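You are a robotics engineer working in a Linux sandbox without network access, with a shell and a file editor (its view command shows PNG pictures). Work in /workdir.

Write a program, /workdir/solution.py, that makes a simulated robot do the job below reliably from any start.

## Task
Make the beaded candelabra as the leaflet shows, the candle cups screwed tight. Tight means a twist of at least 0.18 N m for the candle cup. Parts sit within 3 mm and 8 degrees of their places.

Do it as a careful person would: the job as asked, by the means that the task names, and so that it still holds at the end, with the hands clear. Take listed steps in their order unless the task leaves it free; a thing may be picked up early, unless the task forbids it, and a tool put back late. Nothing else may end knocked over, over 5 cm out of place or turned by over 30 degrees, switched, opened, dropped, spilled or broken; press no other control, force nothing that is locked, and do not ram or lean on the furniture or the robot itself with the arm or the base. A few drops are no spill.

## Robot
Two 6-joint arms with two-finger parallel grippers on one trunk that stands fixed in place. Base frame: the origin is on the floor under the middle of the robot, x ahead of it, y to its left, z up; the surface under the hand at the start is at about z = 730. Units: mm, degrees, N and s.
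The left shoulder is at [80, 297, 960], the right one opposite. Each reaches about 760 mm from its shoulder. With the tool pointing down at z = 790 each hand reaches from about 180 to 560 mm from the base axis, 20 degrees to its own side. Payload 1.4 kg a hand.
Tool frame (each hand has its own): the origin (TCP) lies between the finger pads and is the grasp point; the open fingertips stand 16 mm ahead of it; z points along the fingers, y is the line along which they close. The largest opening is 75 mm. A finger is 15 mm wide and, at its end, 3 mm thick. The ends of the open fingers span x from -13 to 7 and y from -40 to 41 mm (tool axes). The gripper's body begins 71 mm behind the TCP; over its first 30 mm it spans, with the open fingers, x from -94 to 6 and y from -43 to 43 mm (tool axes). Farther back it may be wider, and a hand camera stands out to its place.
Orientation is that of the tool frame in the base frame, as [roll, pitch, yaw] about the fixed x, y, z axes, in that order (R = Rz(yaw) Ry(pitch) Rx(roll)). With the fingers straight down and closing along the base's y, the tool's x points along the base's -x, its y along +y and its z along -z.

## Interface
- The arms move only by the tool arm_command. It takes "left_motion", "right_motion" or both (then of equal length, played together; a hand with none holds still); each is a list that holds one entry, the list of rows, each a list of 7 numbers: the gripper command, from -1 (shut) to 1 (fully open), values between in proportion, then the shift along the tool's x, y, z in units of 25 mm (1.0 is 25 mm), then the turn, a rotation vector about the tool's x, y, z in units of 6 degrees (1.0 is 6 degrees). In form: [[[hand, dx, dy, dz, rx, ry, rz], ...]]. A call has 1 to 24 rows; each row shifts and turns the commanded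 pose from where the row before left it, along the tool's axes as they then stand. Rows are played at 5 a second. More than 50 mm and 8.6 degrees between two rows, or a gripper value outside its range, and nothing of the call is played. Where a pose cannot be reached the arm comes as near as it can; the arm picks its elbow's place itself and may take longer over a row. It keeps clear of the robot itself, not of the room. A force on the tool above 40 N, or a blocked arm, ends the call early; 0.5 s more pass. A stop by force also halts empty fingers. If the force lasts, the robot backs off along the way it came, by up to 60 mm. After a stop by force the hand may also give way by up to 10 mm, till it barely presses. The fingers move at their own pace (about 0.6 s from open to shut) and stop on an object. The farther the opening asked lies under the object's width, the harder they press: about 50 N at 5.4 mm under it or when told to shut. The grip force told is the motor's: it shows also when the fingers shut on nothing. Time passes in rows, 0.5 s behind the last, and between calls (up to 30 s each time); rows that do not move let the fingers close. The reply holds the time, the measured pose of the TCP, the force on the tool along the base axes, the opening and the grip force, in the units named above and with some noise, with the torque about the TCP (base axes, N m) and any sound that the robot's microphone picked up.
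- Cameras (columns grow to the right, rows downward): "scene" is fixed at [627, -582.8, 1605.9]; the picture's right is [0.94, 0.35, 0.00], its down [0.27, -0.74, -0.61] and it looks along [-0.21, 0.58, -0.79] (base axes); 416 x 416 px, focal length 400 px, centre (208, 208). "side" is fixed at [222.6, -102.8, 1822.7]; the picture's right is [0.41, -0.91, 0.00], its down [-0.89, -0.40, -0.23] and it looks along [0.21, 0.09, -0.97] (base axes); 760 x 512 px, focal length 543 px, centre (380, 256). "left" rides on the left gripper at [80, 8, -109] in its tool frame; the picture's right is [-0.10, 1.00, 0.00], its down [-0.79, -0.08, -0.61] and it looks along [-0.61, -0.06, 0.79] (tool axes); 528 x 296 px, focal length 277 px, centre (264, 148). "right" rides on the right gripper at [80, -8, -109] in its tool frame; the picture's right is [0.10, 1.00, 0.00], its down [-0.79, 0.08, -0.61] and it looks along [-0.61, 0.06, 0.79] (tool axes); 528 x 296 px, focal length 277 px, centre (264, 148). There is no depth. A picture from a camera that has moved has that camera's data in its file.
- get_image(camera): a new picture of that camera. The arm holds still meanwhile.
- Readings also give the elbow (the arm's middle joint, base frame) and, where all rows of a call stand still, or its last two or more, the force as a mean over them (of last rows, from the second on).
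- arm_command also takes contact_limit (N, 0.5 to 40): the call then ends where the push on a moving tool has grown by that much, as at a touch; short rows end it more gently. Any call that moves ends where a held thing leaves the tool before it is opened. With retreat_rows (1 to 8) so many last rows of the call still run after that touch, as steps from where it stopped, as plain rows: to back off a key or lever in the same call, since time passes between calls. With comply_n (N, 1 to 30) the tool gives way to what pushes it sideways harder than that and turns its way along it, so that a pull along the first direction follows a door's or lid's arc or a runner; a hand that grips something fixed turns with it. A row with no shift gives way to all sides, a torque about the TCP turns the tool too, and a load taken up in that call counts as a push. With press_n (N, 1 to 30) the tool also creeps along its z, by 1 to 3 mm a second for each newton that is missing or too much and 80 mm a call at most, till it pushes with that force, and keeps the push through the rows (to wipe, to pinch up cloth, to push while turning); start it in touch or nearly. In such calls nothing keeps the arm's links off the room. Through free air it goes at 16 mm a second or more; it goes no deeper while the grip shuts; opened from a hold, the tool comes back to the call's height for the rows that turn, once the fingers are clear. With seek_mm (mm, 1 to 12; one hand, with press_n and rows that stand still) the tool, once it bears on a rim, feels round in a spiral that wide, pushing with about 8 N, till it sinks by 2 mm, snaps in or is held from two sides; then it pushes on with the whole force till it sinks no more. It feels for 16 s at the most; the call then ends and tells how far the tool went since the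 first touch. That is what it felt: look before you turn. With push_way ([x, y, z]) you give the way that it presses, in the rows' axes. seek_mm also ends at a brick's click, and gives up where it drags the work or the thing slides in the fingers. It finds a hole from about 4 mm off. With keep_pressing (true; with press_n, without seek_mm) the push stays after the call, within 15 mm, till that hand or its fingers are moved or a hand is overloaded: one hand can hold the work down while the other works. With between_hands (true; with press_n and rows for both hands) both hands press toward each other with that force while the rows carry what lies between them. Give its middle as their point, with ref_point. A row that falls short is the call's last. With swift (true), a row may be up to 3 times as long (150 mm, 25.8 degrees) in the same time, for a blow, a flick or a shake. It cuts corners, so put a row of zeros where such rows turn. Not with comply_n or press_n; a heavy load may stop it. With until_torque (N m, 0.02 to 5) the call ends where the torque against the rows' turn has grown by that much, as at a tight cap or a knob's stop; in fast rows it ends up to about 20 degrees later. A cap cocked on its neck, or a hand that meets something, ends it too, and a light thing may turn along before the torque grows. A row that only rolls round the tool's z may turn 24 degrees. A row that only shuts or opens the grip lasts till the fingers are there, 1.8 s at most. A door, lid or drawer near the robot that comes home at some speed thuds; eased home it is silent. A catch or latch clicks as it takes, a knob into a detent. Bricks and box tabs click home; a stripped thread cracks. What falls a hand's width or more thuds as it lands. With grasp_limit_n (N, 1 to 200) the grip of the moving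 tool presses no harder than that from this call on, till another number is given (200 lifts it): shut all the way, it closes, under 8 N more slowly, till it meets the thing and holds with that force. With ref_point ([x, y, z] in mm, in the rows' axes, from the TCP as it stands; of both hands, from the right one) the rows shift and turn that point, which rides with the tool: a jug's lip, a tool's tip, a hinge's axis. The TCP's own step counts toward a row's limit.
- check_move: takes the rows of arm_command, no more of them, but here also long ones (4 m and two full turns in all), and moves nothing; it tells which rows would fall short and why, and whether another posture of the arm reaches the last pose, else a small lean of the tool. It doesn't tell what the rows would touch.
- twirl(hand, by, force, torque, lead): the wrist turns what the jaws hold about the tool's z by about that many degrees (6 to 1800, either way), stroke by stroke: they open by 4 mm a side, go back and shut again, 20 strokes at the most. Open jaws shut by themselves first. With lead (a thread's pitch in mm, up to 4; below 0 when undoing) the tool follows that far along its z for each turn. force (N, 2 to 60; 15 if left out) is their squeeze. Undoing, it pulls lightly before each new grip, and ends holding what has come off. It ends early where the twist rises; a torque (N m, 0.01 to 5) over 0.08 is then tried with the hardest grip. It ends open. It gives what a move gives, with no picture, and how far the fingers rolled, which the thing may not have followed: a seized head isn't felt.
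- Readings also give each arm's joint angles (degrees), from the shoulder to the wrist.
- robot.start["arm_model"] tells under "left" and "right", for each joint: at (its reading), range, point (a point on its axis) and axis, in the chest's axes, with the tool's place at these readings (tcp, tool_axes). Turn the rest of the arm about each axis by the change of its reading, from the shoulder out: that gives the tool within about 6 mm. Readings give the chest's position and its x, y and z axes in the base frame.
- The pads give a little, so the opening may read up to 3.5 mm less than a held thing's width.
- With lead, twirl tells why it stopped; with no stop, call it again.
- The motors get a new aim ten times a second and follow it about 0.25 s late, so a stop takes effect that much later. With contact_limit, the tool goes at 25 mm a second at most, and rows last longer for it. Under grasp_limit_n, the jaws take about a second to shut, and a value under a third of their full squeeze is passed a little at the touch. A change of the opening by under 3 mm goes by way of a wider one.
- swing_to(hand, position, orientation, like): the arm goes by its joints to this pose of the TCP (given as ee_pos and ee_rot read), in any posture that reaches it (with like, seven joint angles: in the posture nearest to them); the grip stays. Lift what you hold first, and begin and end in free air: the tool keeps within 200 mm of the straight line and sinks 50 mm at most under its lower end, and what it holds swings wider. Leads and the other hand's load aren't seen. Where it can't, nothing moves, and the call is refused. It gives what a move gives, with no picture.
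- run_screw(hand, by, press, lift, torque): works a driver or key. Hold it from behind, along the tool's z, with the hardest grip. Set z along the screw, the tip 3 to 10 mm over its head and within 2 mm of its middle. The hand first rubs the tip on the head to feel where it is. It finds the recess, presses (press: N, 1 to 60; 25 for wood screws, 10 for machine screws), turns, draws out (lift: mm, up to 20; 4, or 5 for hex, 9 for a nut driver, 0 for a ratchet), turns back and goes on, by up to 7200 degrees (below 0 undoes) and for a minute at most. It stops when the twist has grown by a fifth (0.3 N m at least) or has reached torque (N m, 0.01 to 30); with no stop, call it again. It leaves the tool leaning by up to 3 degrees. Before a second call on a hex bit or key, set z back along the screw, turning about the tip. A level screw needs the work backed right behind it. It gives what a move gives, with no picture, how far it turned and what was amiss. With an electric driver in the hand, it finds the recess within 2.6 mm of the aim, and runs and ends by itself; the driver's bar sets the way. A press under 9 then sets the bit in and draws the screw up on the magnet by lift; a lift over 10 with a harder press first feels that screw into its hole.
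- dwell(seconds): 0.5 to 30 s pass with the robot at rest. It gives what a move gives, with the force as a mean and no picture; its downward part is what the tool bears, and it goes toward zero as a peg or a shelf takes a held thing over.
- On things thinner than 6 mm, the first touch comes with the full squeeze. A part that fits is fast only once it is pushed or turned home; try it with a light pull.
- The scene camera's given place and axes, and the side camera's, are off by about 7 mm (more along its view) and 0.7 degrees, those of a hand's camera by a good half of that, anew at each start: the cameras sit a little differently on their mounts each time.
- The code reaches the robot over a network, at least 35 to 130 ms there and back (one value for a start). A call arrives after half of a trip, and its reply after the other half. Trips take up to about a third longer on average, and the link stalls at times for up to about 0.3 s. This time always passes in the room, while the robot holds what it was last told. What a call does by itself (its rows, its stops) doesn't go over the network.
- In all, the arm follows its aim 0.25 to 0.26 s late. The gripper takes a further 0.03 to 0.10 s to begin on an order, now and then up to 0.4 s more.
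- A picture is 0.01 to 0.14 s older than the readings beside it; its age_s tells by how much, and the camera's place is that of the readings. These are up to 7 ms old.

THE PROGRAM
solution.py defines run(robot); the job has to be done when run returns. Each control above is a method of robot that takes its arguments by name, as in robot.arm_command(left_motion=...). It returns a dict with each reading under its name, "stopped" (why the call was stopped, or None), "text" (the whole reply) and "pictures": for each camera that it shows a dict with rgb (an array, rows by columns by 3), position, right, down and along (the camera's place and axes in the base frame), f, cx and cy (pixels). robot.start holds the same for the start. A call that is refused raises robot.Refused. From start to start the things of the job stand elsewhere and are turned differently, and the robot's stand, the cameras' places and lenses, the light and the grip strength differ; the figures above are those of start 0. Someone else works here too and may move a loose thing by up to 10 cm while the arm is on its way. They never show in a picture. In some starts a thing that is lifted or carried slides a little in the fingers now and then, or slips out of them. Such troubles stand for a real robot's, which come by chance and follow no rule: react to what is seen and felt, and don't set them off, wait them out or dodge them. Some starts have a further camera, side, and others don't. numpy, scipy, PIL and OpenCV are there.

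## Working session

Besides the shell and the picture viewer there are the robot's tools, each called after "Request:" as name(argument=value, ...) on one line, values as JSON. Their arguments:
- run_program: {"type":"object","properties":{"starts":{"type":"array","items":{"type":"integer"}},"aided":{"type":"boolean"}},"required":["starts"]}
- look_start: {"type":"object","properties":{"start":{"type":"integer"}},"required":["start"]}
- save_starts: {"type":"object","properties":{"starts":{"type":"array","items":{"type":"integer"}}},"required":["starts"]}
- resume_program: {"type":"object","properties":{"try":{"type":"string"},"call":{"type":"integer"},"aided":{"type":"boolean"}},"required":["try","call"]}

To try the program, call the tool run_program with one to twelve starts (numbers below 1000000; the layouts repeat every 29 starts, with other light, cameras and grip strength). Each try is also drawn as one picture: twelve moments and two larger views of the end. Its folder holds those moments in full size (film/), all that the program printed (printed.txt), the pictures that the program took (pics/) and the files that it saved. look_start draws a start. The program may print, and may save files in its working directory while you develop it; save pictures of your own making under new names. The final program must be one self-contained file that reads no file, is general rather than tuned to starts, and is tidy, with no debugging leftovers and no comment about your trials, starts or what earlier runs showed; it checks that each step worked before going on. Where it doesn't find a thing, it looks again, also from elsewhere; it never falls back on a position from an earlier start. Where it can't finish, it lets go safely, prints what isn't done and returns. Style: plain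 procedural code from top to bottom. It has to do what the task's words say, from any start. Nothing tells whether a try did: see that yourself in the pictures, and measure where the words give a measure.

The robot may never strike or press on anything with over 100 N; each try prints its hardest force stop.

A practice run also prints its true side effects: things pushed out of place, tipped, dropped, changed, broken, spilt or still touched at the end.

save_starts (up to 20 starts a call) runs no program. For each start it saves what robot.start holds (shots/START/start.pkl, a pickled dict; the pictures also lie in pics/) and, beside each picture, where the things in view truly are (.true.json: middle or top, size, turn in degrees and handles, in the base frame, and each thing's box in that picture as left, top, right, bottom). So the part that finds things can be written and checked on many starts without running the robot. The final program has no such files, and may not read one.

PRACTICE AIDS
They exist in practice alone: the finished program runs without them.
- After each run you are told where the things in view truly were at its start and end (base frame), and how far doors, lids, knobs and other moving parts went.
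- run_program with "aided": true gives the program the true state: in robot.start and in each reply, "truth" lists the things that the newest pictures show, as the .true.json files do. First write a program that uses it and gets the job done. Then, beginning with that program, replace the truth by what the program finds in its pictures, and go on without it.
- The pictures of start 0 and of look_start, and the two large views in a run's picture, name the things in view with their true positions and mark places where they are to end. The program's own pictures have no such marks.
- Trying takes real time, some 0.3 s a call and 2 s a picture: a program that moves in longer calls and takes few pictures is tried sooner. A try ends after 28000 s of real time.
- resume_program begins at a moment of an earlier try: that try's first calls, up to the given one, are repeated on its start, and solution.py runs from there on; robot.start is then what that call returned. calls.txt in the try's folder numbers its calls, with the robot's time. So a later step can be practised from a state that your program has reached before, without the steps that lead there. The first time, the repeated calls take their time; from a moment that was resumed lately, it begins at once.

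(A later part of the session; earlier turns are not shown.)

```bash
cd /workdir/dev; cat plan.py sv.py
```

```text
# ---------------------------------------------------------------- keeping clear

def hand_spheres(opening, load=0):
    """The gripper, its camera, the wrist and a load of this radius as spheres in the tool frame."""
    spheres = [(87, 7, -119, 14), (87, -7, -119, 14), (1.5, 0, 10, load)] + [(x, 0, -122, 10) for x in (15, 38, 60)]
    spheres += [(x, y, z, 16) for x in (-79, -55, -32, -8) for y in (-28, 0, 28) for z in (-80, -95)]
    spheres += [(-44, 0, z, 42) for z in (-125, -160, -200, -240)]
    for z in (13, 8, 2, -5, -13, -22, -32, -44, -57):
        r = max(np.interp(z, [-56, -10, 15], [12, 3.5, 1]), 2)
        front = np.interp(z, [-38, -34, 15], [-60, -42, -5])
        for x in np.linspace(front + r, 6 - r, int((6 - front) / (2.2 * r)) + 1):
            spheres += [(x, side * (opening / 2 + r), z, r) for side in (1, -1)]
    spheres = np.array(spheres, float)
    return spheres[spheres[:, 3] > 0]


def stack_top(job, rod):
    return COLLAR_TOP + sum(2 * SHAPES[kind].half for kind in job.stacks[rod])


def obstacles(job, but=None):
    """All that stands on the table but one part or one rod's stack, as upright rounded boxes:
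    x, y, yaw, half length, half width, rounding and top."""
    def box(frame, x, y, *size):
        return *on_base(frame, [x, y, 0])[:2], frame[2], *size

    front, right, left = job.leaflet
    boxes = [box(job.tray, 0, 0, *TRAY, 0, TRAY_TOP), box(job.base, 0, 0, *BASE, 0, BASE_TOP)]
    for side in (1, -1):
        boxes.append(box(job.tray, side * (TRAY[0] - 2), 0, 2, TRAY[1], 0, RIM_TOP))
        boxes.append(box(job.tray, 0, side * (TRAY[1] - 2), TRAY[0], 2, 0, RIM_TOP))
    for back, top in ((0, 750), (12, 800), (25, 860), (40, 920), (55, 1040)):
        boxes.append(box(job.tray, front + back + 100, (left + right) / 2, 100, (left - right) / 2, 0, top))
    for rod, stack in job.stacks.items():
        boxes.append(box(job.base, 0, rod * ROD_SPACING, 0, 0, ROD_RADIUS, ROD_TIP[rod]))
        if rod != but and stack:
            radius = max(SHAPES[kind].radius for kind in stack)
            boxes.append(box(job.base, 0, rod * ROD_SPACING, 0, 0, radius, stack_top(job, rod)))
    for part in job.parts:
        if part is not but:
            form = SHAPES[part.kind]
            radius = form.radius if abs(part.axis[2]) > 0.9 else np.hypot(form.radius, form.half)
            boxes.append((*part.centre[:2], 0, 0, 0, radius, part.centre[2] + rest_height(part.kind, -part.axis)))
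    return np.array(boxes, float)


def clearance(poses, spheres, boxes):
    """For each pose of the tool, the least gap between its spheres and the boxes or the bounds of the work space."""
    p, R = (np.array(column) for column in zip(*poses))
    x, y, z = np.moveaxis(p[:, None] + spheres[:, :3] @ np.swapaxes(R, 1, 2), -1, 0)
    gaps = np.where(z < 930, np.minimum(x - 140, 570 - np.abs(y)), 100)
    for bx, by, yaw, length, breadth, rounding, top in boxes:
        c, s = np.cos(np.radians(yaw)), np.sin(np.radians(yaw))
        beside = np.hypot(np.maximum(np.abs(c * (x - bx) + s * (y - by)) - length, 0),
                          np.maximum(np.abs(c * (y - by) - s * (x - bx)) - breadth, 0))
        gaps = np.minimum(gaps, np.hypot(np.maximum(beside - rounding, 0), np.maximum(z - top, 0)))
    return (gaps - spheres[:, 3]).min(-1)


def bearing(arm, place):
    return np.degrees(np.arctan2(place[1] - arm.shoulder[1], place[0] - arm.shoulder[0]))


def raised(arm, q):
    """Joint readings for the same attitude above everything, drawn back as far as the reach demands."""
    p, R = true_pose(arm, q, arm.errors)
    inward = about(2, bearing(arm, p))[:, 0]
    ways = (joints_for(arm, np.append(p[:2], max(p[2], height)) - back * inward, R)
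            for height in (965, 900, 850) for back in range(0, 160, 25))
    return next((way for way in ways if way is not None), q)


def travel(job, arm, q, load=0):
    """Swing to joint readings by the first route that keeps clear, else by the clearest."""
    start, spheres, boxes = inverse(arm, *arm.aim), hand_spheres(width(arm), load), obstacles(job)
    first, last = raised(arm, start), raised(arm, q)
    routes = []
    for stops in ([q], [(start + first) / 2, q], [(q + last) / 2, q], [first, q], [last, q], [first, last, q]):
        path = np.concatenate([np.linspace(a, b, 25) for a, b in zip([start] + stops, stops)])
        p, R = true_pose(arm, path, arm.errors)
        gaps = np.minimum(clearance(zip(p, R), spheres, boxes), p[:, 2] - TABLE - 25)
        gone = np.append(0, np.cumsum(np.linalg.norm(np.diff(p, axis=0), axis=1)))
        wanted = np.minimum(20, np.minimum(gaps[0] - 4 + 0.15 * gone, gaps[-1] - 4 + 0.15 * (gone[-1] - gone)))
        routes.append((min((gaps - wanted).min(), 0), stops))
        if routes[-1][0] == 0:
            break
    for stop in max(routes, key=lambda route: route[0])[1]:
        halt = swing(arm, stop)
        if halt:
            return halt
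    return None


# ---------------------------------------------------------------- choosing how to take and bring a part

# The leaflet's steps, as parts and their rods (1 left, 0 middle, -1 right).
STEPS = [("blue", 1), ("blue", -1), ("green", 0), ("white", 1), ("white", -1), ("white", 0),
         ("orange", 1), ("orange", -1), ("red", 0), ("orange", 0), ("red", 0), ("blue", 0),
         ("dish", 1), ("dish", -1), ("dish", 0), ("cup", 1), ("cup", -1), ("cup", 0)]
CUP_SEAT = 7.5
STEADY_ELBOW = 40
# Places that both hands reach well.
SPOTS = np.array([[x, y, 0.0] for x in range(310, 480, 20) for y in range(-200, 201, 25)])
TILTS = (20, 26, 32, 38, 43, 47, 50, 53, 56)
BACK_TILTS = (-40, -33)
HEADING_STEPS = (0, 12, -12, 24, -24, 36, -36, 50, -50, 65, -65, 80, -80)


def jaw_gap(kind):
    return 2 * SHAPES[kind].radius + 15


def grip_offset(kind, axis, tilt, lift=0):
    """Where a part's middle lies from the TCP, in the axes of a tool of heading 0 that keeps its fingertips and
    camera off the floor, and lift mm more; None if the pads can't reach down to it so."""
    c, s = np.cos(np.radians(tilt)), np.sin(np.radians(tilt))
    hold = SHAPES[kind].hold * axis
    tips = 15.5 * c + 6.5 * abs(s)
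    height = max(tips + 1.5, 87 * s - 119 * c + 16) + lift - rest_height(kind, axis) - hold[2]
    if height - tips > 2:
        return None
    depth = np.clip((height - 1.5 * s) / c, 7, 12.5)
    lower_edge = np.clip(max(height - 1.5 * s - depth * c, 0) / s, -3, 3)
    offset = attitude(0, tilt) @ [1.5 + lower_edge, 0, depth]
    offset[2] = min(offset[2], -height)
    return offset - hold


def grasp_pose(part, heading, tilt, lift):
    offset = grip_offset(part.kind, part.axis @ about(2, heading), tilt, lift)
    return None if offset is None else (part.centre - about(2, heading) @ offset, attitude(heading, tilt))


def hover_pose(p, R):
    return p + 40 * UP - 15 * ahead_of(R), R


def effort(job, pose, tilt, swerve, gap):
    """A cost for a way of holding the tool: steep or flat, turned aside, close to other things, or tried in vain."""
    failed = sum(np.linalg.norm(pose[0] - p) < 20 and np.abs(pose[1] - R).max() < 0.15 for p, R in job.failed_poses)
    return abs(tilt - 35) / 12 + (swerve / 40) ** 2 + max(12 - gap, 0) ** 2 / 25 + 30 * (gap < 0.5) + 2 * failed


def reachable(arm, poses, elbow=0):
    """Whether the arm can take all these poses, with its elbow bent at least so far."""
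    return all(q is not None and q[2] > elbow for q in (joints_for(arm, p, R, margin=1) for p, R in poses))


def grasps(job, arm, part, tilt, headings, lifts):
    """Ways of this arm to take a part at a tilt, the cheapest first."""
    boxes = obstacles(job, but=part)
    boxes = boxes[boxes[:, -1] > ground(job, part.centre)[0] + 1]
    radial = bearing(arm, part.centre)
    ways = [SimpleNamespace(arm=arm, part=part, heading=heading, tilt=tilt, lift=lift,
                            pose=grasp_pose(part, heading, tilt, lift))
            for heading in headings for lift in lifts]
    ways = [way for way in ways if way.pose and within_limits(inverse(arm, *way.pose), -3)]
    if not ways:
        return
    spheres = hand_spheres(jaw_gap(part.kind))
    gaps = np.minimum(clearance([way.pose for way in ways], spheres, boxes),
                      clearance([hover_pose(*way.pose) for way in ways], spheres, boxes))
    for way, gap in zip(ways, gaps):
        strain = max(tilt - 47, 0) ** 2 / 15 + max(STEADY_ELBOW - inverse(arm, *way.pose)[2], 0) / 4
        way.cost = effort(job, way.pose, tilt, (way.heading - radial + 180) % 360 - 180, gap) + strain + way.lift / 2
    for way in sorted(ways, key=lambda way: way.cost):
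        if way.cost < 30 and reachable(arm, [way.pose, hover_pose(*way.pose)]):
            yield way


def seat_height(job, kind, rod):
    """Height of a part's middle once it is in its place."""
    return ROD_TIP[rod] + CUP_SEAT if kind == "cup" else stack_top(job, rod) + SHAPES[kind].half


def rod_pose(job, rod, height, heading, tilt, offset):
    return rod_point(job.base, rod, height) - about(2, heading) @ offset, attitude(heading, tilt)


def threading(job, arm, kind, rod, tilt):
    """The cheapest way of this arm to bring a part held at this tilt down a rod, or None."""
    offset, radial = grip_offset(kind, UP, tilt), bearing(arm, rod_point(job.base, rod, 0))
    if offset is None:
        return None
    top = ROD_TIP[rod] + SHAPES[kind].half
    heights = (top + 14, top, max(top - 25, seat_height(job, kind, rod)))
    spheres, boxes, ways = hand_spheres(jaw_gap(kind)), obstacles(job, but=rod), []
    for swerve in HEADING_STEPS[:9]:
        poses = [rod_pose(job, rod, height, radial + swerve, tilt, offset) for height in heights]
        if kind == "cup":
            poses.append(rod_pose(job, rod, heights[-1], radial + swerve - 40, tilt, offset))
        if within_limits(inverse(arm, *poses[0]), -3):
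            cost = effort(job, poses[0], tilt, swerve, clearance(poses, spheres, boxes).min() + 2)
            ways.append(SimpleNamespace(heading=radial + swerve, poses=poses, cost=cost))
    ways = sorted((way for way in ways if way.cost < 30), key=lambda way: way.cost)
    return next((way for way in ways if reachable(arm, way.poses, STEADY_ELBOW)), None)


def awkwardness(kind, axis):
    """A cost for letting a part go with this axis: it comes to stand, lies, stands on its head, or tumbles."""
    lean = lean_of(kind, axis)
    if lean < (10 if kind == "cup" else 20):
        return lean / 8
    if abs(lean - 90) < 10:
        return 15 + abs(lean - 90) / 8
    return 30 if lean > 170 else 60


def plan_direct(job, kind, rod):
    """The cheapest way to take a standing part of this kind straight to the rod, or None."""
    plans = []
    for arm, tilt in itertools.product(job.arms, TILTS):
        onto = threading(job, arm, kind, rod, tilt)
        for part in job.parts if onto else []:
            if part.kind == kind and lean_of(kind, part.axis) < 10:
                headings = bearing(arm, part.centre) + np.array(HEADING_STEPS)
                way = next(grasps(job, arm, part, tilt, headings, (0, 5) if SHAPES[kind].hold > 2 else (0,)), None)
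                if way:
                    way.onto, way.cost = onto, way.cost + 2 * part.failures
                    plans.append((way.cost + onto.cost + 0.5 * (arm is not job.busy) - rod * part.centre[1] / 100, way))
    return min(plans, key=lambda plan: plan[0], default=(0, None))[1]


def plan_shift(job, parts):
    """The cheapest way to take one of these parts in order to stand it up or bring it nearer, or None."""
    plans = []
    for part, arm in itertools.product(parts, job.arms):
        lying = abs(part.axis[2]) < 0.85
        headings = bearing(arm, part.centre) + np.arange(-84, 85, 6)
        if lying:
            headings = np.degrees(np.arctan2(part.axis[1], part.axis[0])) + np.array([0, 90, 180, 270])
        for tilt in TILTS + BACK_TILTS:
            for way in itertools.islice(grasps(job, arm, part, tilt, headings, (0, 2, 5, 8, 11, 13.5)), 4 if lying else 1):
                held = part.axis @ way.pose[1]
                way.cost += 2 * part.failures + min(awkwardness(part.kind, attitude(0, other) @ held)
                                                    for other in TILTS[:-2] + BACK_TILTS)
                way.onto = None
                plans.append(way)
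    return min(plans, key=lambda way: way.cost, default=None)


def plan_take(job, kind, rod):
    """How to take the next part for a rod: straight there, unless it is much safer to bring it nearer first."""
    direct = plan_direct(job, kind, rod)
    if direct is None:
        return plan_shift(job, [part for part in job.parts if part.kind == kind])
    remote = np.linalg.norm(SPOTS - direct.part.centre * [1, 1, 0], axis=1).min() > 40
    shift = plan_shift(job, [direct.part]) if remote and direct.cost > 4 else None
    return shift if shift and shift.cost + 4 < direct.cost else direct


def hemmed_in(job, part):
    """Whether the growing stacks would bar the way to a part before its turn comes."""
    last = max(index for index, (kind, _) in enumerate(STEPS) if kind == part.kind)
    stacks = {rod: [kind for kind, other in STEPS[:last] if other == rod] for rod in ROD_TIP}
    later = SimpleNamespace(**{**vars(job), "stacks": stacks, "parts": [part]})
    ways = (way for arm in job.arms for tilt in TILTS
            for way in grasps(later, arm, part, tilt, bearing(arm, part.centre) + np.array(HEADING_STEPS), (0, 5)))
    return not any(way.cost < 7 for way in ways)


def plan_put(job, arm, held):
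    """The best pose in which to set the held part down within both arms' reach, or None."""
    spots = [spot for spot in SPOTS if ground(job, spot)[1] > 38
             and all(np.hypot(*(spot - part.centre)[:2]) > 60 for part in job.parts)]
    ways = []
    for tilt in sorted({*TILTS[:-2], *BACK_TILTS, min(held.tilt, 53)}):
        cost = awkwardness(held.kind, attitude(0, tilt) @ held.axis)
        for spot, swerve in itertools.product(spots, range(-90, 91, 30)):
            R = attitude(bearing(arm, spot) + swerve, tilt)
            foot = -R @ held.axis
            askew = 1 - (foot[0] if held.kind == "cup" or held.kind == "dish" else abs(foot[0]))
            ways.append((cost + 4 * askew * (abs(foot[2]) < 0.5) + (swerve / 60) ** 2 + abs(spot[1]) / 80
                         + abs(spot[0] - 390) / 150, spot, R))
    spheres, boxes = hand_spheres(jaw_gap(held.kind)), obstacles(job)
    for _, spot, R in sorted(ways, key=lambda way: way[0]):
        floor = ground(job, spot)[0]
        pose = (spot + (floor + rest_height(held.kind, R @ held.axis)) * UP - R @ held.centre, R)
        poses = [pose, hover_pose(*pose)]
        if reachable(arm, poses) and clearance(poses, spheres, boxes[boxes[:, -1] > floor + 1]).min() > 6:
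            return pose
    return None


# ---------------------------------------------------------------- looking

# Looks over the table by the left hand (mirrored for the right): swing and reach
# from the shoulder, height, heading and tilt.
SURVEY = [(25, 250, 960, 18, 0), (12, 430, 950, 20, 18), (15, 430, 900, -35, 25), (0, 460, 950, -55, 24),
          (-3, 500, 960, 2, 24), (-25, 490, 960, -5, 22), (-44, 470, 960, -2, 26), (-32, 390, 960, -32, 6),
          (-28, 360, 880, -25, 32), (-12, 320, 880, 14, 20), (-45, 290, 950, -62, 0), (-15, 230, 950, -10, 0),
          (10, 300, 930, -60, 0)]
OUTSKIRTS = [(35, 380, 950, 50, 10), (20, 490, 950, 20, 25), (-15, 520, 960, -45, 35), (-60, 260, 940, -110, 0),
             (-20, 200, 900, -80, 0)]
PARKED = (22, 290, 960, 22, 5)
THREAD = [(2.7, -12), (2.7, -1), (1.7, 0)]


def station(arm, swing_angle, reach, height, heading, tilt):
    p = about(2, swing_angle * arm.side) @ [reach, 0, height] + arm.shoulder * [1, 1, 0]
    return inverse(arm, p, attitude(heading * arm.side, tilt))


def survey(job, shift):
    """Views of the whole table from both hands; shift varies the places they are taken from."""
    views = []
    for arm in job.arms:
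        swing(arm, station(arm, *PARKED))
    for arm in job.arms:
        for stop in SURVEY:
            swing(arm, station(arm, *np.add(stop, [4 * shift, -15 * shift, 5 * shift, 8 * shift, 0])))
            views.append(take_view(arm))
        swing(arm, station(arm, *PARKED))
    return views


def engage(job, arm):
    """Give the table to this arm, and park the other."""
    if job.busy and job.busy is not arm:
        travel(job, job.busy, station(job.busy, *PARKED))
    job.busy = arm


def candelabra_hulls(job, camera, base=None):
    """Hulls of the collars, the rods and all that is on them."""
    hulls, base = [], job.base if base is None else base
    for rod, stack in job.stacks.items():
        height = COLLAR_TOP
        hulls += hulls_of(camera, SHAPES["collar"].solids, rod_point(base, rod, height - SHAPES["collar"].half))
        for kind in stack:
            middle = ROD_TIP[rod] + CUP_SEAT if kind == "cup" else height + SHAPES[kind].half
            hulls += hulls_of(camera, SHAPES[kind].solids, rod_point(base, rod, middle))
            height = middle + SHAPES[kind].half
        if "dish" not in stack:
            shank = [(ROD_RADIUS, min(height - ROD_TIP[rod], -13)), (ROD_RADIUS, -12)]
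            hulls += hulls_of(camera, [shank, THREAD], rod_point(base, rod, ROD_TIP[rod]))
    return hulls


def missing(job):
    """How many parts of each kind are neither on a rod nor known to lie somewhere."""
    have = [part.kind for part in job.parts] + [kind for stack in job.stacks.values() for kind in stack]
    return {kind: count - have.count(kind) for kind, count in NEEDED.items() if count > have.count(kind)}


def search(job, near):
    """Look for the missing parts, first from where a place shows best, then from everywhere else."""
    def remoteness(stop):
        camera = camera_pose(*stop, stop[0].errors)
        aside = (np.abs(project(camera, near) - [PRINCIPAL[0], 70]) / [PRINCIPAL[0], 90]).max()
        return np.linalg.norm(near - camera[0]) + 300 * max(aside, 0.5) + 60 * (stop[0] is not job.busy)

    stops = sorted(((arm, station(arm, *stop)) for arm in job.arms for stop in SURVEY), key=remoteness)
    outer = [(arm, station(arm, *stop)) for arm in job.arms for stop in OUTSKIRTS]
    views = []
    for batch in (stops[:3], stops[3:8], stops[8:], outer):
        for arm, q in sorted(batch, key=lambda stop: (stop[0] is not job.busy, stop[1][0])):
            engage(job, arm)
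            arm.grip = 1.0
            travel(job, arm, q)
            views.append(take_view(arm))
            for hull in candelabra_hulls(job, views[-1].camera):
                blot(views[-1], project(views[-1].camera, hull))
        find_parts(job, views, missing(job), any_lie=True)
        if not missing(job):
            return


def look_closely(job, arm, part):
    """The part as the hand's camera now shows it, near where it was last seen; None if it isn't there."""
    seen = identify(job, [take_view(arm)], part.kind, part.centre)
    if seen is None or seen.score < (0.35 if letdowns(job, part.centre) else 0.5):
        job.letdowns.append(part.centre)
        return None
    guess = np.append(part.centre[:2], seen.centre[2])
    spread = 3 if np.linalg.norm(seen.centre - guess) < 12 else 50
    seen.centre, seen.failures = fuse(seen.sightings, guess, [spread, spread, 2]), part.failures
    return seen


def held_hulls(view, held):
    p, R = view.tool
    return hulls_of(view.camera, SHAPES[held.kind].solids, p + R @ held.centre, R @ held.axis)


def see_held(view, held):
    """Correct where the held part sits in the tool frame, and its axis. Tells how sure the picture is of it."""
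    p, R = view.tool
    centre, axis = p + R @ held.centre, R @ held.axis
    leans = [lean * way for lean in (15, 30, 50) for way in CIRCLE[::6] @ about(2, heading_of(R)).T]
    doubt = 0.15 if held.kind == "white" else 0.05
    tries = [(axis, 3, 0), (axis, 10, doubt / 2)] + [(turn(lean) @ axis, 10, doubt) for lean in leans]
    tries = [(match(view, held.kind, centre, other, reach), other, cost) for other, reach, cost in tries]
    tries = [(found[0] - cost, found[1], other, cost) for found, other, cost in tries if found]
    if not tries:
        return 0
    score, place, axis, slid = max(tries, key=lambda trial: trial[0])
    points, ways = (np.concatenate(column) for column in zip(*outline(view.camera, held.kind, place, axis)))
    directions = frame_of((place - view.camera[0]) / np.linalg.norm(place - view.camera[0])).T
    motions = np.concatenate([slides(points, directions), spins(points, place, np.eye(3)[:2])])
    step = fit_edges(view, points, ways, motions, [3, 3, 3, 6, 6] if slid else [3, 3, 1.5, 2, 2])[0]
    held.centre, held.axis = (place + step[:3] @ directions - p) @ R, turn([*step[3:], 0]) @ axis @ R
    return score


def see_rod(job, view, rod, covers):
    """Where a rod's tip is as this view shows the candelabra, and how sure the picture is of it."""
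    tip = rod_point(job.base, rod, ROD_TIP[rod])
    points, ways = silhouette(view.camera, candelabra_hulls(job, view.camera), covers)
    pixels, normals = drawn(view.camera, points, ways)
    shifts = shifts_within(10)
    scores = edge_score(view, pixels[:, None] + shifts, normals, sample(view.free, pixels[:, None] + shifts))
    move = shifted(view, tip, shifts[scores.argmax()]) - tip
    motions = np.concatenate([slides(points), spins(points, tip)])
    step = fit_edges(view, points + move, ways, motions, [1, 1, 1, 0.2, 0.2, 0.4])[0]
    return tip + move + step[:3], scores.max()


def see_base(job, view, covers=()):
    """Follow the base, which forces on the rods can shift and turn, if this view shows it elsewhere."""
    def best_near(base, steps):
        points, ways = silhouette(view.camera, candelabra_hulls(job, view.camera, base), covers)
        normals, local = drawn(view.camera, points, ways)[1], off_base(base, points)
        shifts, found = np.array([(x, y, 0) for x in steps for y in steps]), []
        for yaw in steps:
            pixels = project(view.camera, on_base(base + yaw * UP, local)[:, None] + shifts)
            scores = edge_score(view, pixels, normals, sample(view.free, pixels))
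            found.append((scores.max(), base + shifts[scores.argmax()] + yaw * UP))
        return max(found, key=lambda trial: trial[0])

    score, base = best_near(best_near(job.base, np.linspace(-15, 15, 21))[1], np.linspace(-3, 3, 13))
    if score > max(0.35, 1.1 * best_near(job.base, np.linspace(-1, 1, 5))[0]):
        job.base = base
    return score


def height_seen(job, view, kind, rod):
    """How far above its place a part shows on a rod, or None if it doesn't show there."""
    seat = seat_height(job, kind, rod)
    heights = np.arange(seat, ROD_TIP[rod] + SHAPES[kind].half, 4)
    found = [match(view, kind, rod_point(job.base, rod, height)) for height in heights]
    score, centre = max((trial for trial in found if trial), key=lambda trial: trial[0], default=(0, None))
    return centre[2] - seat if score > 0.35 else None
```

```bash
cd /workdir/dev; cat job.py
```

```text
# ---------------------------------------------------------------- taking and putting down

def holding(arm, kind):
    return arm.grip == -1 and width(arm) > 1.6 * min(SHAPES[kind].radius, SHAPES[kind].half)


def close_in(arm, part, p, R):
    """Bring the open jaws to their pose round a part, corrected by a last look. Tells whether they got there."""
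    if line(arm, p + 4 * UP, R, pace=5, contact_limit=min(15 + 5 * part.failures, 30)):
        return False
    again = sighting(take_view(arm), part.kind, part.centre, part.axis, reach=6)
    if again and again.score > 0.5:
        centre = fuse(part.sightings + [again], part.centre, [4, 4, 2])
        p, part.centre = p + centre - part.centre, centre
    for _ in range(2):
        steer(arm, np.zeros(3), p)
        if np.hypot(*(pose_now(arm)[0] - p)[:2]) < 1.5:
            break
    return np.linalg.norm(pose_now(arm)[0] - p) < 6


def take(job, way):
    """Take a part as planned. Gives it as held, or None after noting what is different."""
    arm, part = way.arm, way.part
    engage(job, arm)
    job.failed_poses.append(way.pose)
    arm.grip = jaw_gap(part.kind) / 37.5 - 1
    if travel(job, arm, joints_for(arm, *hover_pose(*way.pose))):
        part.failures += 1
        withdraw(arm, 30, 15)
        return None
    seen = look_closely(job, arm, part)
    job.parts = [other for other in job.parts if other is not part] + [seen] * bool(seen)
    if seen is None:
        search(job, part.centre)
        return None
    pose = grasp_pose(seen, way.heading, way.tilt, way.lift)
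    if np.linalg.norm(seen.centre - part.centre) > 7 or abs(seen.axis @ part.axis) < 0.95 or pose is None:
        return None
    seen.failures += 1
    if close_in(arm, seen, *pose):
        shut_jaws(arm)
        if holding(arm, part.kind) and width(arm) < 2 * SHAPES[part.kind].radius + 3:
            p, R = pose_now(arm)
            job.parts.pop()
            job.failed_poses.pop()
            withdraw(arm, 40, 15)
            return SimpleNamespace(kind=part.kind, centre=(seen.centre - p) @ R * [1, 0, 1], axis=seen.axis @ R,
                                   tilt=way.tilt)
    let_go(arm, part.kind, 40, 15)
    return None


def let_go(arm, kind, up, back):
    open_jaws(arm, jaw_gap(kind))
    withdraw(arm, up, back)


def put_down(job, arm, held):
    """Set the held part down where both arms reach it, upright if that can be done; look for it if it is gone."""
    lost_near = np.append(pose_now(arm)[0][:2], TRAY_TOP)
    for _ in range(3):
        if not holding(arm, held.kind):
            break
        see_held(take_view(arm), held)
        pose = plan_put(job, arm, held)
        if pose is None:
            continue
        if travel(job, arm, joints_for(arm, *hover_pose(*pose)), load=24):
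            lost_near = np.append(pose_now(arm)[0][:2], TRAY_TOP)
            withdraw(arm, 30, 15)
            continue
        middle = pose[0] + pose[1] @ held.centre
        lost_near, before = middle, held.axis
        see_held(take_view(arm), held)
        if before @ held.axis < 0.99:
            continue
        line(arm, middle + 8 * UP - pose[1] @ held.centre, pose[1], pace=8)
        sink(arm, 12, 8, pace=2)
        if holding(arm, held.kind):
            p, R = pose_now(arm)
            axis = UP if lean_of(held.kind, R @ held.axis) < 35 else R @ held.axis
            middle = np.append((p + R @ held.centre)[:2], ground(job, middle)[0] + rest_height(held.kind, axis))
            job.parts.append(SimpleNamespace(kind=held.kind, centre=middle, axis=axis, failures=0))
            return let_go(arm, held.kind, 40, 15)
    if holding(arm, held.kind):
        sink(arm, pose_now(arm)[0][2] - TABLE, 10)
    let_go(arm, held.kind, 40, 15)
    search(job, lost_near)


# ---------------------------------------------------------------- threading

# A hole feels for a rod's tip along this path (ahead, aside and up from the tip), round one probe after another.
WIGGLE = [(4 * np.sin(k * np.pi / 3) - 1, 1.5 * np.sin(k * np.pi / 4.5), -1 - 0.4 * k) for k in range(13)]
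PROBES = [(0, 0), (-1, 0), (-3.5, 0), (2.5, 0), (-1, 1.8), (-5, 0), (-1, -1.8), (4.5, 0)]


def feel_for_tip(arm, kind, foot, tip, probe):
    """Wiggle a part's foot on a rod's tip and push it down. Tells whether the rod went into it."""
    for height in (7, 3):
        steer(arm, foot, tip + probe + height * UP)
    p, R = pose_aimed(arm)
    origin, axes = p - 3 * UP, about(2, heading_of(R))
    follow(arm, [(origin + axes @ step, R) for step in WIGGLE], contact_limit=20)
    off = pose_now(arm)[0] + pose_now(arm)[1] @ foot - tip - probe
    line(arm, origin + (off @ axes[:, 0] - 1) * axes[:, 0] - 13 * UP, pace=3, contact_limit=10)
    off = pose_now(arm)[0] + pose_now(arm)[1] @ foot - tip
    deep_enough = 3.5 < -off[2] < 9.5 if kind == "cup" else -off[2] > 7
    return holding(arm, kind) and deep_enough and np.hypot(*off[:2]) < 6.5


def thread(job, arm, held, rod, heading):
    """Bring the held part's hole over a rod and onto it. Tells whether it is on; if not, it is lifted off."""
    form, R = SHAPES[held.kind], attitude(heading, held.tilt)
    over = rod_point(job.base, rod, ROD_TIP[rod] + form.half + 12) - R @ held.centre
    entry = joints_for(arm, over + 12 * UP - 25 * ahead_of(R), R)
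    if entry is None:
        entry = joints_for(arm, over + 2 * UP, R)
    if entry is None or travel(job, arm, entry, load=24) or line(arm, over, R, pace=10):
        return False
    if np.linalg.norm(trailing(arm)) > 10:
        return False
    for probe in PROBES:
        if not holding(arm, held.kind):
            return False
        view = take_view(arm)
        if see_held(view, held) < 0.3 or lean_of(held.kind, view.tool[1] @ held.axis) > 8:
            return False
        covers = held_hulls(view, held)
        tip, sure = see_rod(job, view, rod, covers)
        if sure < 0.45 or np.linalg.norm(tip - rod_point(job.base, rod, ROD_TIP[rod])) > 5:
            see_base(job, view, covers)
            tip, sure = see_rod(job, view, rod, covers)
        if sure < 0.3:
            return False
        foot = held.centre - form.half * held.axis * np.sign((R @ held.axis)[2])
        if feel_for_tip(arm, held.kind, foot, tip, about(2, heading) @ [*probe, 0]):
            return True
        line(arm, np.append(pose_now(arm)[0][:2], over[2]), pace=6)
        resync(arm)
        steer(arm, foot, tip + 12 * UP)
    return False


def lower(job, arm, held, rod):
    """Take a threaded part down its rod as far as the hand has room, and let it go."""
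    p, R = pose_now(arm)
    depths = np.linspace(0, max((p + R @ held.centre)[2] - seat_height(job, held.kind, rod) - 1, 0), 30)
    gaps = clearance([(p - depth * UP, R) for depth in depths], hand_spheres(jaw_gap(held.kind)),
                     obstacles(job, but=rod))
    depth = depths[max(np.cumprod(gaps > min(4, gaps[0] - 1)).sum() - 1, 0)]
    if depth > 1.5:
        sink(arm, depth, 12)
    let_go(arm, held.kind, 5, 35)


# ---------------------------------------------------------------- screwing

# Twists in N m: one that ends a stroke, and one that shows a cup to be tight with room for the reading's error.
FIRM, TIGHT = 0.2, 0.33
CUP_GAP = 40


def stroke_plan(job, arm, rod, tilt, heading):
    """The run of headings round one at which the hand can hold a cup on its rod, in falling order."""
    heights, offset = seat_height(job, "cup", rod) + np.array([-1, 6]), grip_offset("cup", UP, tilt)
    spheres, boxes, run = hand_spheres(CUP_GAP), obstacles(job, but=rod), []
    for way in (1, -1):
        for count in range(way < 0, 9):
            poses = [rod_pose(job, rod, height, heading + 8 * way * count, tilt, offset) for height in heights]
            if not reachable(arm, poses, STEADY_ELBOW) or clearance(poses, spheres, boxes).min() < 4:
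                break
            run.append(heading + 8 * way * count)
    return sorted(run, reverse=True)


def turn_cup(arm, place, heading, tilt, offset, pace=8, **options):
    """Carry the hand round a cup's axis to a heading, ending with the cup's middle at the height of place."""
    p, R = pose_aimed(arm)
    count = int(abs(heading - heading_of(R)) / pace + 0.9) or 1
    headings = np.linspace(heading_of(R), heading, count + 1)[1:]
    heights = np.linspace(p[2] + offset[2], place[2], count + 1)[1:]
    return follow(arm, [(np.append(place[:2], height) - about(2, other) @ offset, attitude(other, tilt))
                        for other, height in zip(headings, heights)], **options)


def start_thread(job, arm, held, rod):
    """Give a cup that has found its rod a first turn, and let it go."""
    p, R = pose_now(arm)
    place, heading = p + R @ held.centre, heading_of(R)
    offset = (place - p) @ about(2, heading)
    end = min(stroke_plan(job, arm, rod, held.tilt, heading), default=heading)
    turn_cup(arm, place - 3 * UP, end, held.tilt, offset, until_torque=FIRM)
    open_jaws(arm, CUP_GAP)
    turn_cup(arm, place, heading, held.tilt, offset)
    let_go(arm, "cup", 5, 35)


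def see_cup(job, arm, rod, place):
    """Where the cup on a rod shows now, or None. The base is followed if it has moved with the cup."""
    view = take_view(arm)
    for reach in (6, 20):
        seen = sighting(view, "cup", place, reach=reach)
        if seen and seen.score > 0.55:
            place = fuse([seen], place, [reach / 2, reach / 2, 1])
            if np.hypot(*(place - rod_point(job.base, rod, 0))[:2]) > 4:
                see_base(job, view, hulls_of(view.camera, SHAPES["cup"].solids, place))
            return place
    return None


def reach_cup(job, arm, rod, heading, tilt):
    """Bring the open jaws round the cup on a rod. Gives its place, or None."""
    R, offset = attitude(heading, tilt), about(2, heading) @ grip_offset("cup", UP, tilt)
    place = rod_point(job.base, rod, seat_height(job, "cup", rod) + 3)
    arm.grip = CUP_GAP / 37.5 - 1
    entry = joints_for(arm, place - offset - 35 * ahead_of(R), R)
    if entry is None or travel(job, arm, entry):
        return None
    place = see_cup(job, arm, rod, place)
    return None if place is None or line(arm, place - offset, R, pace=5, contact_limit=15) else place


def tighten(arm, place, tilt, offset):
    """Turn a gripped cup on in small steps. Tells whether it came to resist with the full twist."""
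    first = heading_of(pose_aimed(arm)[1])
    for heading in first - np.arange(2, 22, 2):
        follow(arm, [(place - about(2, heading) @ offset, attitude(heading, tilt))] * 3)
        force, moment = (np.array(arm.reply[arm.name + name]) for name in ("_wrist_force", "_moment"))
        if (moment - np.cross(about(2, heading) @ offset / 1000, force))[2] > TIGHT:
            return True
    return False


def screw(job, rod):
    """Turn the cup on a rod, stroke by stroke, until it is tight. Tells whether it is."""
    def room(choice):
        arm, tilt = choice
        run = stroke_plan(job, arm, rod, tilt, bearing(arm, rod_point(job.base, rod, 0)))
        return len(run) + 3 * (arm is job.busy) - abs(tilt - 35) / 12

    arm, tilt = max(itertools.product(job.arms, TILTS[:-2]), key=room)
    engage(job, arm)
    offset, radial = grip_offset("cup", UP, tilt), bearing(arm, rod_point(job.base, rod, 0))
    place, turned, misses, firm, tight = None, 0, 0, False, False
    while not tight and misses < 6 and turned < 1900:
        run = stroke_plan(job, arm, rod, tilt, radial)
        if len(run) < 4:
            break
        if place is None:
            place = reach_cup(job, arm, rod, run[(len(run) // 2 + 2 * misses) % len(run)], tilt)
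        if place is not None:
            turn_cup(arm, place, run[(len(run) - 4) // 2 if firm else 0], tilt, offset)
            place = see_cup(job, arm, rod, place)
        if place is not None:
            steer(arm, attitude(0, tilt).T @ offset, place)
            shut_jaws(arm)
        if place is None or not holding(arm, "cup"):
            withdraw(arm, 25 * (arm.grip == -1), 35)
            place, misses = None, misses + 1
            continue
        heading = heading_of(pose_now(arm)[1])
        if firm:
            tight, firm, misses = tighten(arm, place - UP, tilt, offset), False, misses + 1
        else:
            pace = 8 if turned + run[0] - run[-1] < 1200 else 4
            firm = "torque" in (turn_cup(arm, place - 2 * UP, run[-1], tilt, offset, pace, until_torque=FIRM) or "")
        turned += max(heading - heading_of(pose_now(arm)[1]), 20)
        open_jaws(arm, CUP_GAP)
    if place is not None:
        turn_cup(arm, place, radial, tilt, offset)
        withdraw(arm, 10, 35)
    return tight


# ---------------------------------------------------------------- the job

def inspect(job, arm, kind, rod):
    """How far above its place a part shows on a rod, from here or else from elsewhere; None if it doesn't."""
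    radial = bearing(arm, rod_point(job.base, rod, 0))
    for swerve in (None, 0, 25, -25):
        if swerve is not None:
            R = attitude(radial + swerve, 35)
            pose = rod_point(job.base, rod, seat_height(job, kind, rod) + 25) - 65 * ahead_of(R), R
            if not reachable(arm, [pose]) or clearance([pose], hand_spheres(width(arm)), obstacles(job)) < 8:
                continue
            travel(job, arm, joints_for(arm, *pose))
        view = take_view(arm)
        if kind == "cup" or swerve is not None:
            see_base(job, view, hulls_of(view.camera, SHAPES[kind].solids,
                                         rod_point(job.base, rod, seat_height(job, kind, rod))))
        height = height_seen(job, view, kind, rod)
        if height is not None:
            return height
    return None


def push_home(job, way, rod, height):
    """Take hold again of a part that hangs on its rod, and bring it down."""
    arm, kind = way.arm, way.part.kind
    offset = grip_offset(kind, UP, way.tilt)
    p, R = rod_pose(job, rod, seat_height(job, kind, rod) + height, way.onto.heading, way.tilt, offset)
    entry = joints_for(arm, p - 35 * ahead_of(R), R)
    if entry is not None and not (travel(job, arm, entry) or line(arm, p, R, pace=5, contact_limit=15)):
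        shut_jaws(arm)
        lower(job, arm, SimpleNamespace(kind=kind, centre=attitude(0, way.tilt).T @ offset), rod)
    else:
        withdraw(arm, 5, 35)


def fit_part(job, kind, rod):
    """Get one part of this kind to its place on a rod. Tells whether it is there."""
    searches, job.failed_poses = 0, []
    for _ in range(16):
        way = plan_take(job, kind, rod)
        if way is None:
            if searches == 2:
                return False
            searches, job.parts = searches + 1, [part for part in job.parts if part.kind != kind]
            search(job, rod_point(job.base, rod, TRAY_TOP))
            continue
        arm, held = way.arm, take(job, way)
        if held is None:
            continue
        if way.onto is None or not thread(job, arm, held, rod, way.onto.heading):
            job.failed_poses += way.onto.poses[:1] if way.onto else []
            put_down(job, arm, held)
            continue
        (start_thread if kind == "cup" else lower)(job, arm, held, rod)
        height = inspect(job, arm, kind, rod)
        if height is None:
            search(job, rod_point(job.base, rod, TRAY_TOP))
            if kind not in missing(job):
                continue
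        if kind == "cup":
            height = inspect(job, job.busy, kind, rod) if screw(job, rod) else np.inf
        elif height is not None and height > 6:
            push_home(job, way, rod, height)
            height = inspect(job, arm, kind, rod)
        job.stacks[rod].append(kind)
        return height is None or height < 6
    return False


def clear_the_way(job):
    """Bring out the parts that the hands couldn't get at later on."""
    for _ in range(6):
        way = plan_shift(job, [part for part in job.parts if hemmed_in(job, part)])
        if way is None:
            return
        held = take(job, way)
        if held:
            put_down(job, way.arm, held)


def run(robot):
    job = SimpleNamespace(arms=[make_arm(robot, name) for name in ("left", "right")], busy=None,
                          stacks={rod: [] for rod in ROD_TIP}, letdowns=[], failed_poses=[])
    if not any(calibrate(job, survey(job, shift)) for shift in (0, 1, -1)):
        print("Not done: the candelabra's base was not found, so nothing is assembled.")
        return
    clear_the_way(job)
    steps = list(STEPS)
    while steps and fit_part(job, *steps[0]):
        steps.pop(0)
    engage(job, None)
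    names = {1: "left", 0: "middle", -1: "right"}
    if steps:
        print("Not done:", ", ".join(f"{kind} on the {names[rod]} rod" for kind, rod in steps))
    else:
        print("Done: all parts are on their rods, and the three cups are tight.")
```

```bash
cd /workdir/dev; cat vis.py
```

```text
# ---------------------------------------------------------------- shapes

def ball(radius, height):
    return [(np.sqrt(radius ** 2 - z ** 2), z) for z in np.linspace(-height / 2, height / 2, 9)]


def shape(colour, *solids, marks=None, hold=0):
    """A thing of revolution: convex solids of (radius, height) rings, the circles seen on its face,
    and the height at which the fingers take it."""
    rings = np.array([ring for solid in solids for ring in solid], float)
    return SimpleNamespace(colour=colour, solids=solids, rings=rings, radius=rings[:, 0].max(), half=rings[-1, 1],
                           marks=[(3.7, rings[-1, 1])] if marks is None else marks, hold=hold)


SHAPES = {
    "blue": shape("blue", ball(13.3, 21)),
    "green": shape("green", ball(16.3, 26)),
    "red": shape("red", [(7.5, -10), (13.7, -4.3), (13.7, 4.3), (7.5, 10)]),
    "orange": shape("orange", [(6.9, -12), (10.1, -9.4), (10.1, 9.4), (6.9, 12)], hold=3),
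    "white": shape("white", [(10.8, -6), (12.4, -4.7), (12.4, 4.7), (10.8, 6)], hold=1),
    "dish": shape("brass", [(19, -5), (21.8, -4), (21.8, 4), (19, 5)], marks=[(20.5, 5), (3.7, -2.5)], hold=1.5),
    "cup": shape("brass", [(7.2, -18), (7.2, -2)], [(13, -3), (13, 18)], marks=[(11.3, 18)], hold=6),
    "collar": shape("brass", [(13.5, -1.5), (13.5, 1.5)], marks=[]),
}
CIRCLE = np.array([[np.cos(a), np.sin(a), 0] for a in np.linspace(0, 2 * np.pi, 48, endpoint=False)])
# One finger and its slide in the tool frame; y counts outward from the pad.
FINGER = np.array([[6, 0, 15], [6, 2, 15], [-5, 0, 15], [6, 7, -10], [6, 24, -56], [6, 24, -70], [6, 0, -70],
                   [-42, 0, -34], [-60, 0, -38], [-60, 24, -70]], float)
SLIDE = np.array(list(itertools.product((7, -70), (-36, 24), (-64, -85))), float)
FOCAL, PRINCIPAL = 277.0, np.array([263.5, 147.5])


def frame_of(axis):
    """A rotation that takes the vertical to this axis."""
    across = CROSS[2] @ axis
    size = np.linalg.norm(across)
    return turn((across / size if size > 1e-9 else np.array([1.0, 0, 0])) * np.degrees(np.arctan2(size, axis[2])))


def lean_of(kind, axis):
    """Degrees by which a part is off upright; a bead's two ends are alike."""
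    return np.degrees(np.arccos(np.clip(axis[2] if SHAPES[kind].colour == "brass" else abs(axis[2]), -1, 1)))


def rest_height(kind, axis):
    """Height of a part's middle over its lowest point."""
    return (SHAPES[kind].rings @ [np.hypot(axis[0], axis[1]), -axis[2]]).max()


def project(camera, points):
    local = (points - camera[0]) @ camera[1]
    return local[..., :2] / np.maximum(local[..., 2:], 1) * FOCAL + PRINCIPAL


def on_level(camera, pixel, height):
    way = np.append((pixel - PRINCIPAL) / FOCAL, 1) @ camera[1].T
    return camera[0] + way * (height - camera[0][2]) / min(way[2], -0.05)


def along_polygon(corners, count):
    """Evenly spaced points on an open polygon, and its direction at them."""
    length = np.append(0, np.cumsum(np.linalg.norm(np.diff(corners, axis=0), axis=1)))
    at = np.linspace(0, length[-1], 2 * count + 1)
    points = np.stack([np.interp(at, length, column) for column in corners.T], -1)
    return points[1::2], points[2::2] - points[:-1:2]


def inside_hull(hull, pixels, margin):
    sides = np.roll(hull, -1, 0) - hull
    outward = sides[:, ::-1] * [1, -1] / (np.linalg.norm(sides, axis=1, keepdims=True) + 1e-9)
    return (pixels @ outward.T - (hull * outward).sum(1) < -margin).all(1)


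def hulls_of(camera, solids, centre, axis=UP):
    """The points of each solid that bound it in the camera's picture."""
    ring = CIRCLE @ frame_of(axis).T
    clouds = [np.concatenate([centre + r * ring + z * axis for r, z in solid]) for solid in solids]
    return [cloud[cv2.convexHull(project(camera, cloud).astype(np.float32), returnPoints=False)[:, 0]]
            for cloud in clouds]


def silhouette(camera, hulls, covers=()):
    """Points and directions of the outer edge of these hulls, as far as no cover hides it."""
    flat = [project(camera, hull) for hull in [*hulls, *covers]]
    pieces = []
    for index, hull in enumerate(hulls):
        points, ways = along_polygon(np.vstack([hull, hull[:1]]), 48)
        pixels, shown = project(camera, points), np.ones(len(points), bool)
        for other in flat[:index] + flat[index + 1:]:
            shown &= ~inside_hull(other, pixels, -0.7)
        pieces.append((points[shown], ways[shown]))
    return [np.concatenate(column) for column in zip(*pieces)]


def outline(camera, kind, centre, axis=UP):
    """Points and directions of a part's silhouette, then the same for the marks on its face."""
    form = SHAPES[kind]
    if form.colour != "brass" and axis @ (camera[0] - centre) < 0:
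        axis = -axis
    ring = CIRCLE @ frame_of(axis).T
    marks = [(np.zeros((0, 3)), np.zeros((0, 3)))]
    for r, z in form.marks:
        sight = camera[0] - centre - z * axis
        if sight @ axis / np.linalg.norm(sight) > (0.15 if z > 0 else 0.45):
            marks.append(along_polygon(centre + z * axis + r * np.vstack([ring, ring[:1]]), 16))
    return (silhouette(camera, hulls_of(camera, form.solids, centre, axis)),
            [np.concatenate(column) for column in zip(*marks)])


# ---------------------------------------------------------------- pictures

def hand_camera(arm):
    """The hand's camera in its tool frame."""
    return arm.mount[0] + arm.errors[20:23], arm.mount[1] @ turn(arm.errors[23:26])


def finger_points(points, opening, side):
    return (points + [0, opening / 2, 0]) * [1, side, 1]


def blot(view, pixels):
    """Leave the convex patch around these pixels out of all matching."""
    cv2.fillConvexPoly(view.free, cv2.convexHull(np.round(pixels).astype(np.int32)), 0)


def settle_view(view):
    """Bring a view's camera and the mask of the gripper up to the arm's newest calibration."""
    arm = view.arm
    view.camera = camera_pose(arm, view.q, arm.errors)
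    view.tool = true_pose(arm, view.q, arm.errors)
    view.free = np.ones(view.rgb.shape[:2], np.float32)
    for side, solid in itertools.product((1, -1), (FINGER, SLIDE)):
        blot(view, project(hand_camera(arm), finger_points(solid, view.opening, side)))
    view.free = cv2.erode(view.free, np.ones((3, 3)))


def slopes_of(image):
    """Products of a picture's colour gradients, from which the slope in any direction follows."""
    contrast = (image - 0.5 * image.mean(2, keepdims=True)) / np.median(image[:110])
    dx, dy = (cv2.Scharr(contrast, cv2.CV_32F, *order) / 32 for order in ((1, 0), (0, 1)))
    return np.dstack([(dx * dx).sum(2), (dx * dy).sum(2), (dy * dy).sum(2)])


def make_view(arm, picture, opening):
    """A hand camera's picture, with its colours reckoned against the grey of the fingers."""
    place, axes = given_camera(picture)
    R = axes @ arm.mount[1].T
    view = SimpleNamespace(arm=arm, q=inverse(arm, place - R @ arm.mount[0], R), rgb=picture["rgb"], opening=opening)
    settle_view(view)
    smooth = cv2.GaussianBlur(view.rgb.astype(np.float32), (0, 0), 0.7)
    log = np.log(smooth + 8)
    tone = np.dstack([log[..., 0] - log[..., 1], log[..., 1] - log[..., 2], log.mean(2)])
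    grey = tone[cv2.dilate(view.free, np.ones((11, 11))) == 0]
    view.tone = tone - np.median(grey[grey[:, 2] < np.percentile(grey[:, 2], 75)], 0)
    view.slopes = slopes_of(smooth)
    return view


def take_view(arm):
    picture = arm.robot.get_image(camera=arm.name)["pictures"][arm.name]
    return make_view(arm, picture, width(arm))


def likeness(tone, colour):
    """From 0 to 1, how well tones (log red/green, log green/blue, log brightness) fit a colour."""
    a, b, light = np.moveaxis(tone, -1, 0)
    margins = {
        "blue": lambda: [(-a - b - 0.3) / 0.2, (-b - 0.15) / 0.15],
        "green": lambda: [(-a - 0.2) / 0.15, (b - 0.05) / 0.15],
        "red": lambda: [(a - 0.33) / 0.2, (0.3 * a - b) / 0.15],
        "orange": lambda: [(a - 0.28) / 0.12, (b - 0.38) / 0.15, (2.6 * a - 0.05 - b) / 0.2, (b - 0.6 * a) / 0.15],
        "white": lambda: [(0.06 - b) / 0.08, (b + 0.12) / 0.1, (light - 0.6) / 0.3],
        "pale": lambda: [(light - 2 * np.abs(b + 0.1) - 0.7) / 1.6],
        "brass": lambda: [(b - 2.2 * a - 0.1) / 0.2, (a + 0.1) / 0.1, (b - 0.2) / 0.15],
        "slate": lambda: [(0.03 - b) / 0.06, (b + 0.25) / 0.1, (0.9 - light) / 0.2],
    }[colour]()
    return np.clip(0.5 + np.min(margins, 0), 0, 1)


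def sample(image, pixels):
    flat = pixels.reshape(len(pixels), -1, 2).astype(np.float32)
    return cv2.remap(image, flat, None, cv2.INTER_LINEAR).reshape(pixels.shape[:-1] + image.shape[2:])


def drawn(camera, points, ways):
    """Pixels of edge points and the edge's normals there."""
    pixels = project(camera, points)
    along = project(camera, points + 0.01 * ways) - pixels
    return pixels, along[:, ::-1] * [1, -1] / (np.linalg.norm(along, axis=1, keepdims=True) + 1e-12)


def edge_strength(view, pixels, normals):
    """Slope of the picture across and along edges with these normals; pixels is (edge, place, 2)."""
    xx, xy, yy = np.moveaxis(sample(view.slopes, pixels), -1, 0)
    nx, ny = normals[:, :1], normals[:, 1:]
    across = np.maximum(xx * nx * nx + 2 * xy * nx * ny + yy * ny * ny, 0)
    return np.sqrt(across), np.sqrt(np.maximum(xx + yy - across, 0))


def edge_score(view, pixels, normals, seen=1.0):
    across, along = edge_strength(view, pixels, normals)
    weight = seen * np.ones_like(across)
    return (weight * (across - along) / (across + along + 0.02)).sum(0) / (weight.sum(0) + 2)


def shifts_within(reach):
    steps = np.arange(-np.ceil(reach), np.ceil(reach) + 1)
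    grid = np.stack(np.meshgrid(steps, steps), -1).reshape(-1, 2)
    return grid[np.linalg.norm(grid, axis=1) <= reach + 0.5]


def shifted(view, centre, shift):
    """The place at the same depth that shows this many pixels away."""
    depth = (centre - view.camera[0]) @ view.camera[1][:, 2]
    return centre + view.camera[1][:, :2] @ shift * depth / FOCAL


def match(view, kind, centre, axis=UP, reach=4):
    """Best score of a part within reach mm of a place, and where it has it; None if it can't be seen there."""
    middle, depth = project(view.camera, centre), (centre - view.camera[0]) @ view.camera[1][:, 2]
    if depth < 60 or (np.abs(middle - PRINCIPAL) > PRINCIPAL).any():
        return None
    edge, marks = outline(view.camera, kind, centre, axis)
    pixels, normals = drawn(view.camera, *edge)
    shifts = shifts_within(reach * FOCAL / depth)
    seen = sample(view.free, pixels[:, None] + shifts)
    if seen.mean() < 0.5:
        return None
    score = edge_score(view, pixels[:, None] + shifts, normals, seen)
    face = score / 2
    if len(marks[0]):
        spots, across = drawn(view.camera, *marks)
        spots = spots[:, None] + shifts
        face = edge_score(view, spots, across, sample(view.free, spots))
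    score = 0.75 * score + 0.25 * face
    size, weights = np.linalg.norm(pixels - middle, axis=1).mean(), (0.3, 0.2, -0.5)
    if kind == "white":
        # Its colour is too like the tray's to count for much, but the hole is dark in its face.
        weights = (0.15, 0.1, -0.15)
        if len(marks[0]):
            hole = spots.mean(0)
            face, middle_light = (sample(view.tone, hole + scale * (spots - hole))[..., 2] for scale in (2, 0.3))
            score += 0.3 * np.clip((np.percentile(face, 30, axis=0) - middle_light.mean(0)) / 0.5, 0, 1)
    bands = (pixels - 0.2 * size * normals, (pixels + middle) / 2, pixels + (2 + 0.1 * size) * normals)
    for sign, band in zip(weights, bands):
        spots = band[::2, None] + shifts
        seen = sample(view.free, spots)
        score += sign * (seen * likeness(sample(view.tone, spots), SHAPES[kind].colour)).sum(0) / (seen.sum(0) + 1)
    best = np.argmax(score)
    return score[best], shifted(view, centre, shifts[best])


def edge_offsets(view, pixels, normals, reach):
    """How far along its normal each edge point truly lies, and how much that can be trusted."""
    steps = np.arange(-reach, reach + 0.01, 0.25)
    across, along = edge_strength(view, pixels[:, None] + steps[:, None] * normals[:, None], normals)
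    strength = np.maximum(across - 0.7 * along, 0)
    peak = np.argmax(strength * np.exp(-(steps / reach) ** 2), 1)
    top = strength[np.arange(len(peak)), peak]
    weight = np.maximum(strength - 0.6 * top[:, None], 0) * (np.abs(steps - steps[peak][:, None]) < 1.6)
    return (weight * steps).sum(1) / (weight.sum(1) + 1e-9), top / (top + 0.03)


def slides(points, directions=np.eye(3)):
    """How points move for 1 mm along each direction."""
    return directions[:, None] + 0 * points


def spins(points, pivot, axes=np.eye(3)):
    """How points move for 1 degree about each axis."""
    return np.cross(np.radians(axes)[:, None], points - pivot)


def fit_edges(view, points, ways, motions, spread):
    """Least-squares amounts of some motions that lay edge points on the picture's edges,
    and the information matrix of the picture about those amounts."""
    amounts, prior = np.zeros(len(motions)), np.diag(1 / np.square(spread))
    for reach in (3, 2, 2):
        moved = points + np.tensordot(amounts, motions, 1)
        pixels, normals = drawn(view.camera, moved, ways)
        slope = np.einsum("mpd,pd->pm", project(view.camera, moved + 0.1 * motions) - pixels, normals) / 0.1
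        offsets, trust = edge_offsets(view, pixels, normals, reach)
        trust *= sample(view.free, pixels[:, None])[:, 0]
        step = np.zeros(len(motions))
        for scale in (3, 1, 0.6, 0.6):
            weight = trust / (1 + ((offsets - slope @ step) / scale) ** 2)
            information = slope.T * weight @ slope
            step = np.linalg.solve(information + prior, slope.T @ (weight * offsets) - prior @ amounts)
        amounts += step
    return amounts, information


def sighting(view, kind, centre, axis=UP, reach=4):
    """A part as one view shows it near a place: score, middle, and the information about that middle."""
    found = match(view, kind, centre, axis, reach)
    if found is None:
        return None
    score, centre = found
    points, ways = outline(view.camera, kind, centre, axis)[0]
    step, information = fit_edges(view, points, ways, slides(points), [15, 15, 15])
    return SimpleNamespace(view=view, kind=kind, score=score, centre=centre + step, information=information,
                           pixel=project(view.camera, centre + step))
```

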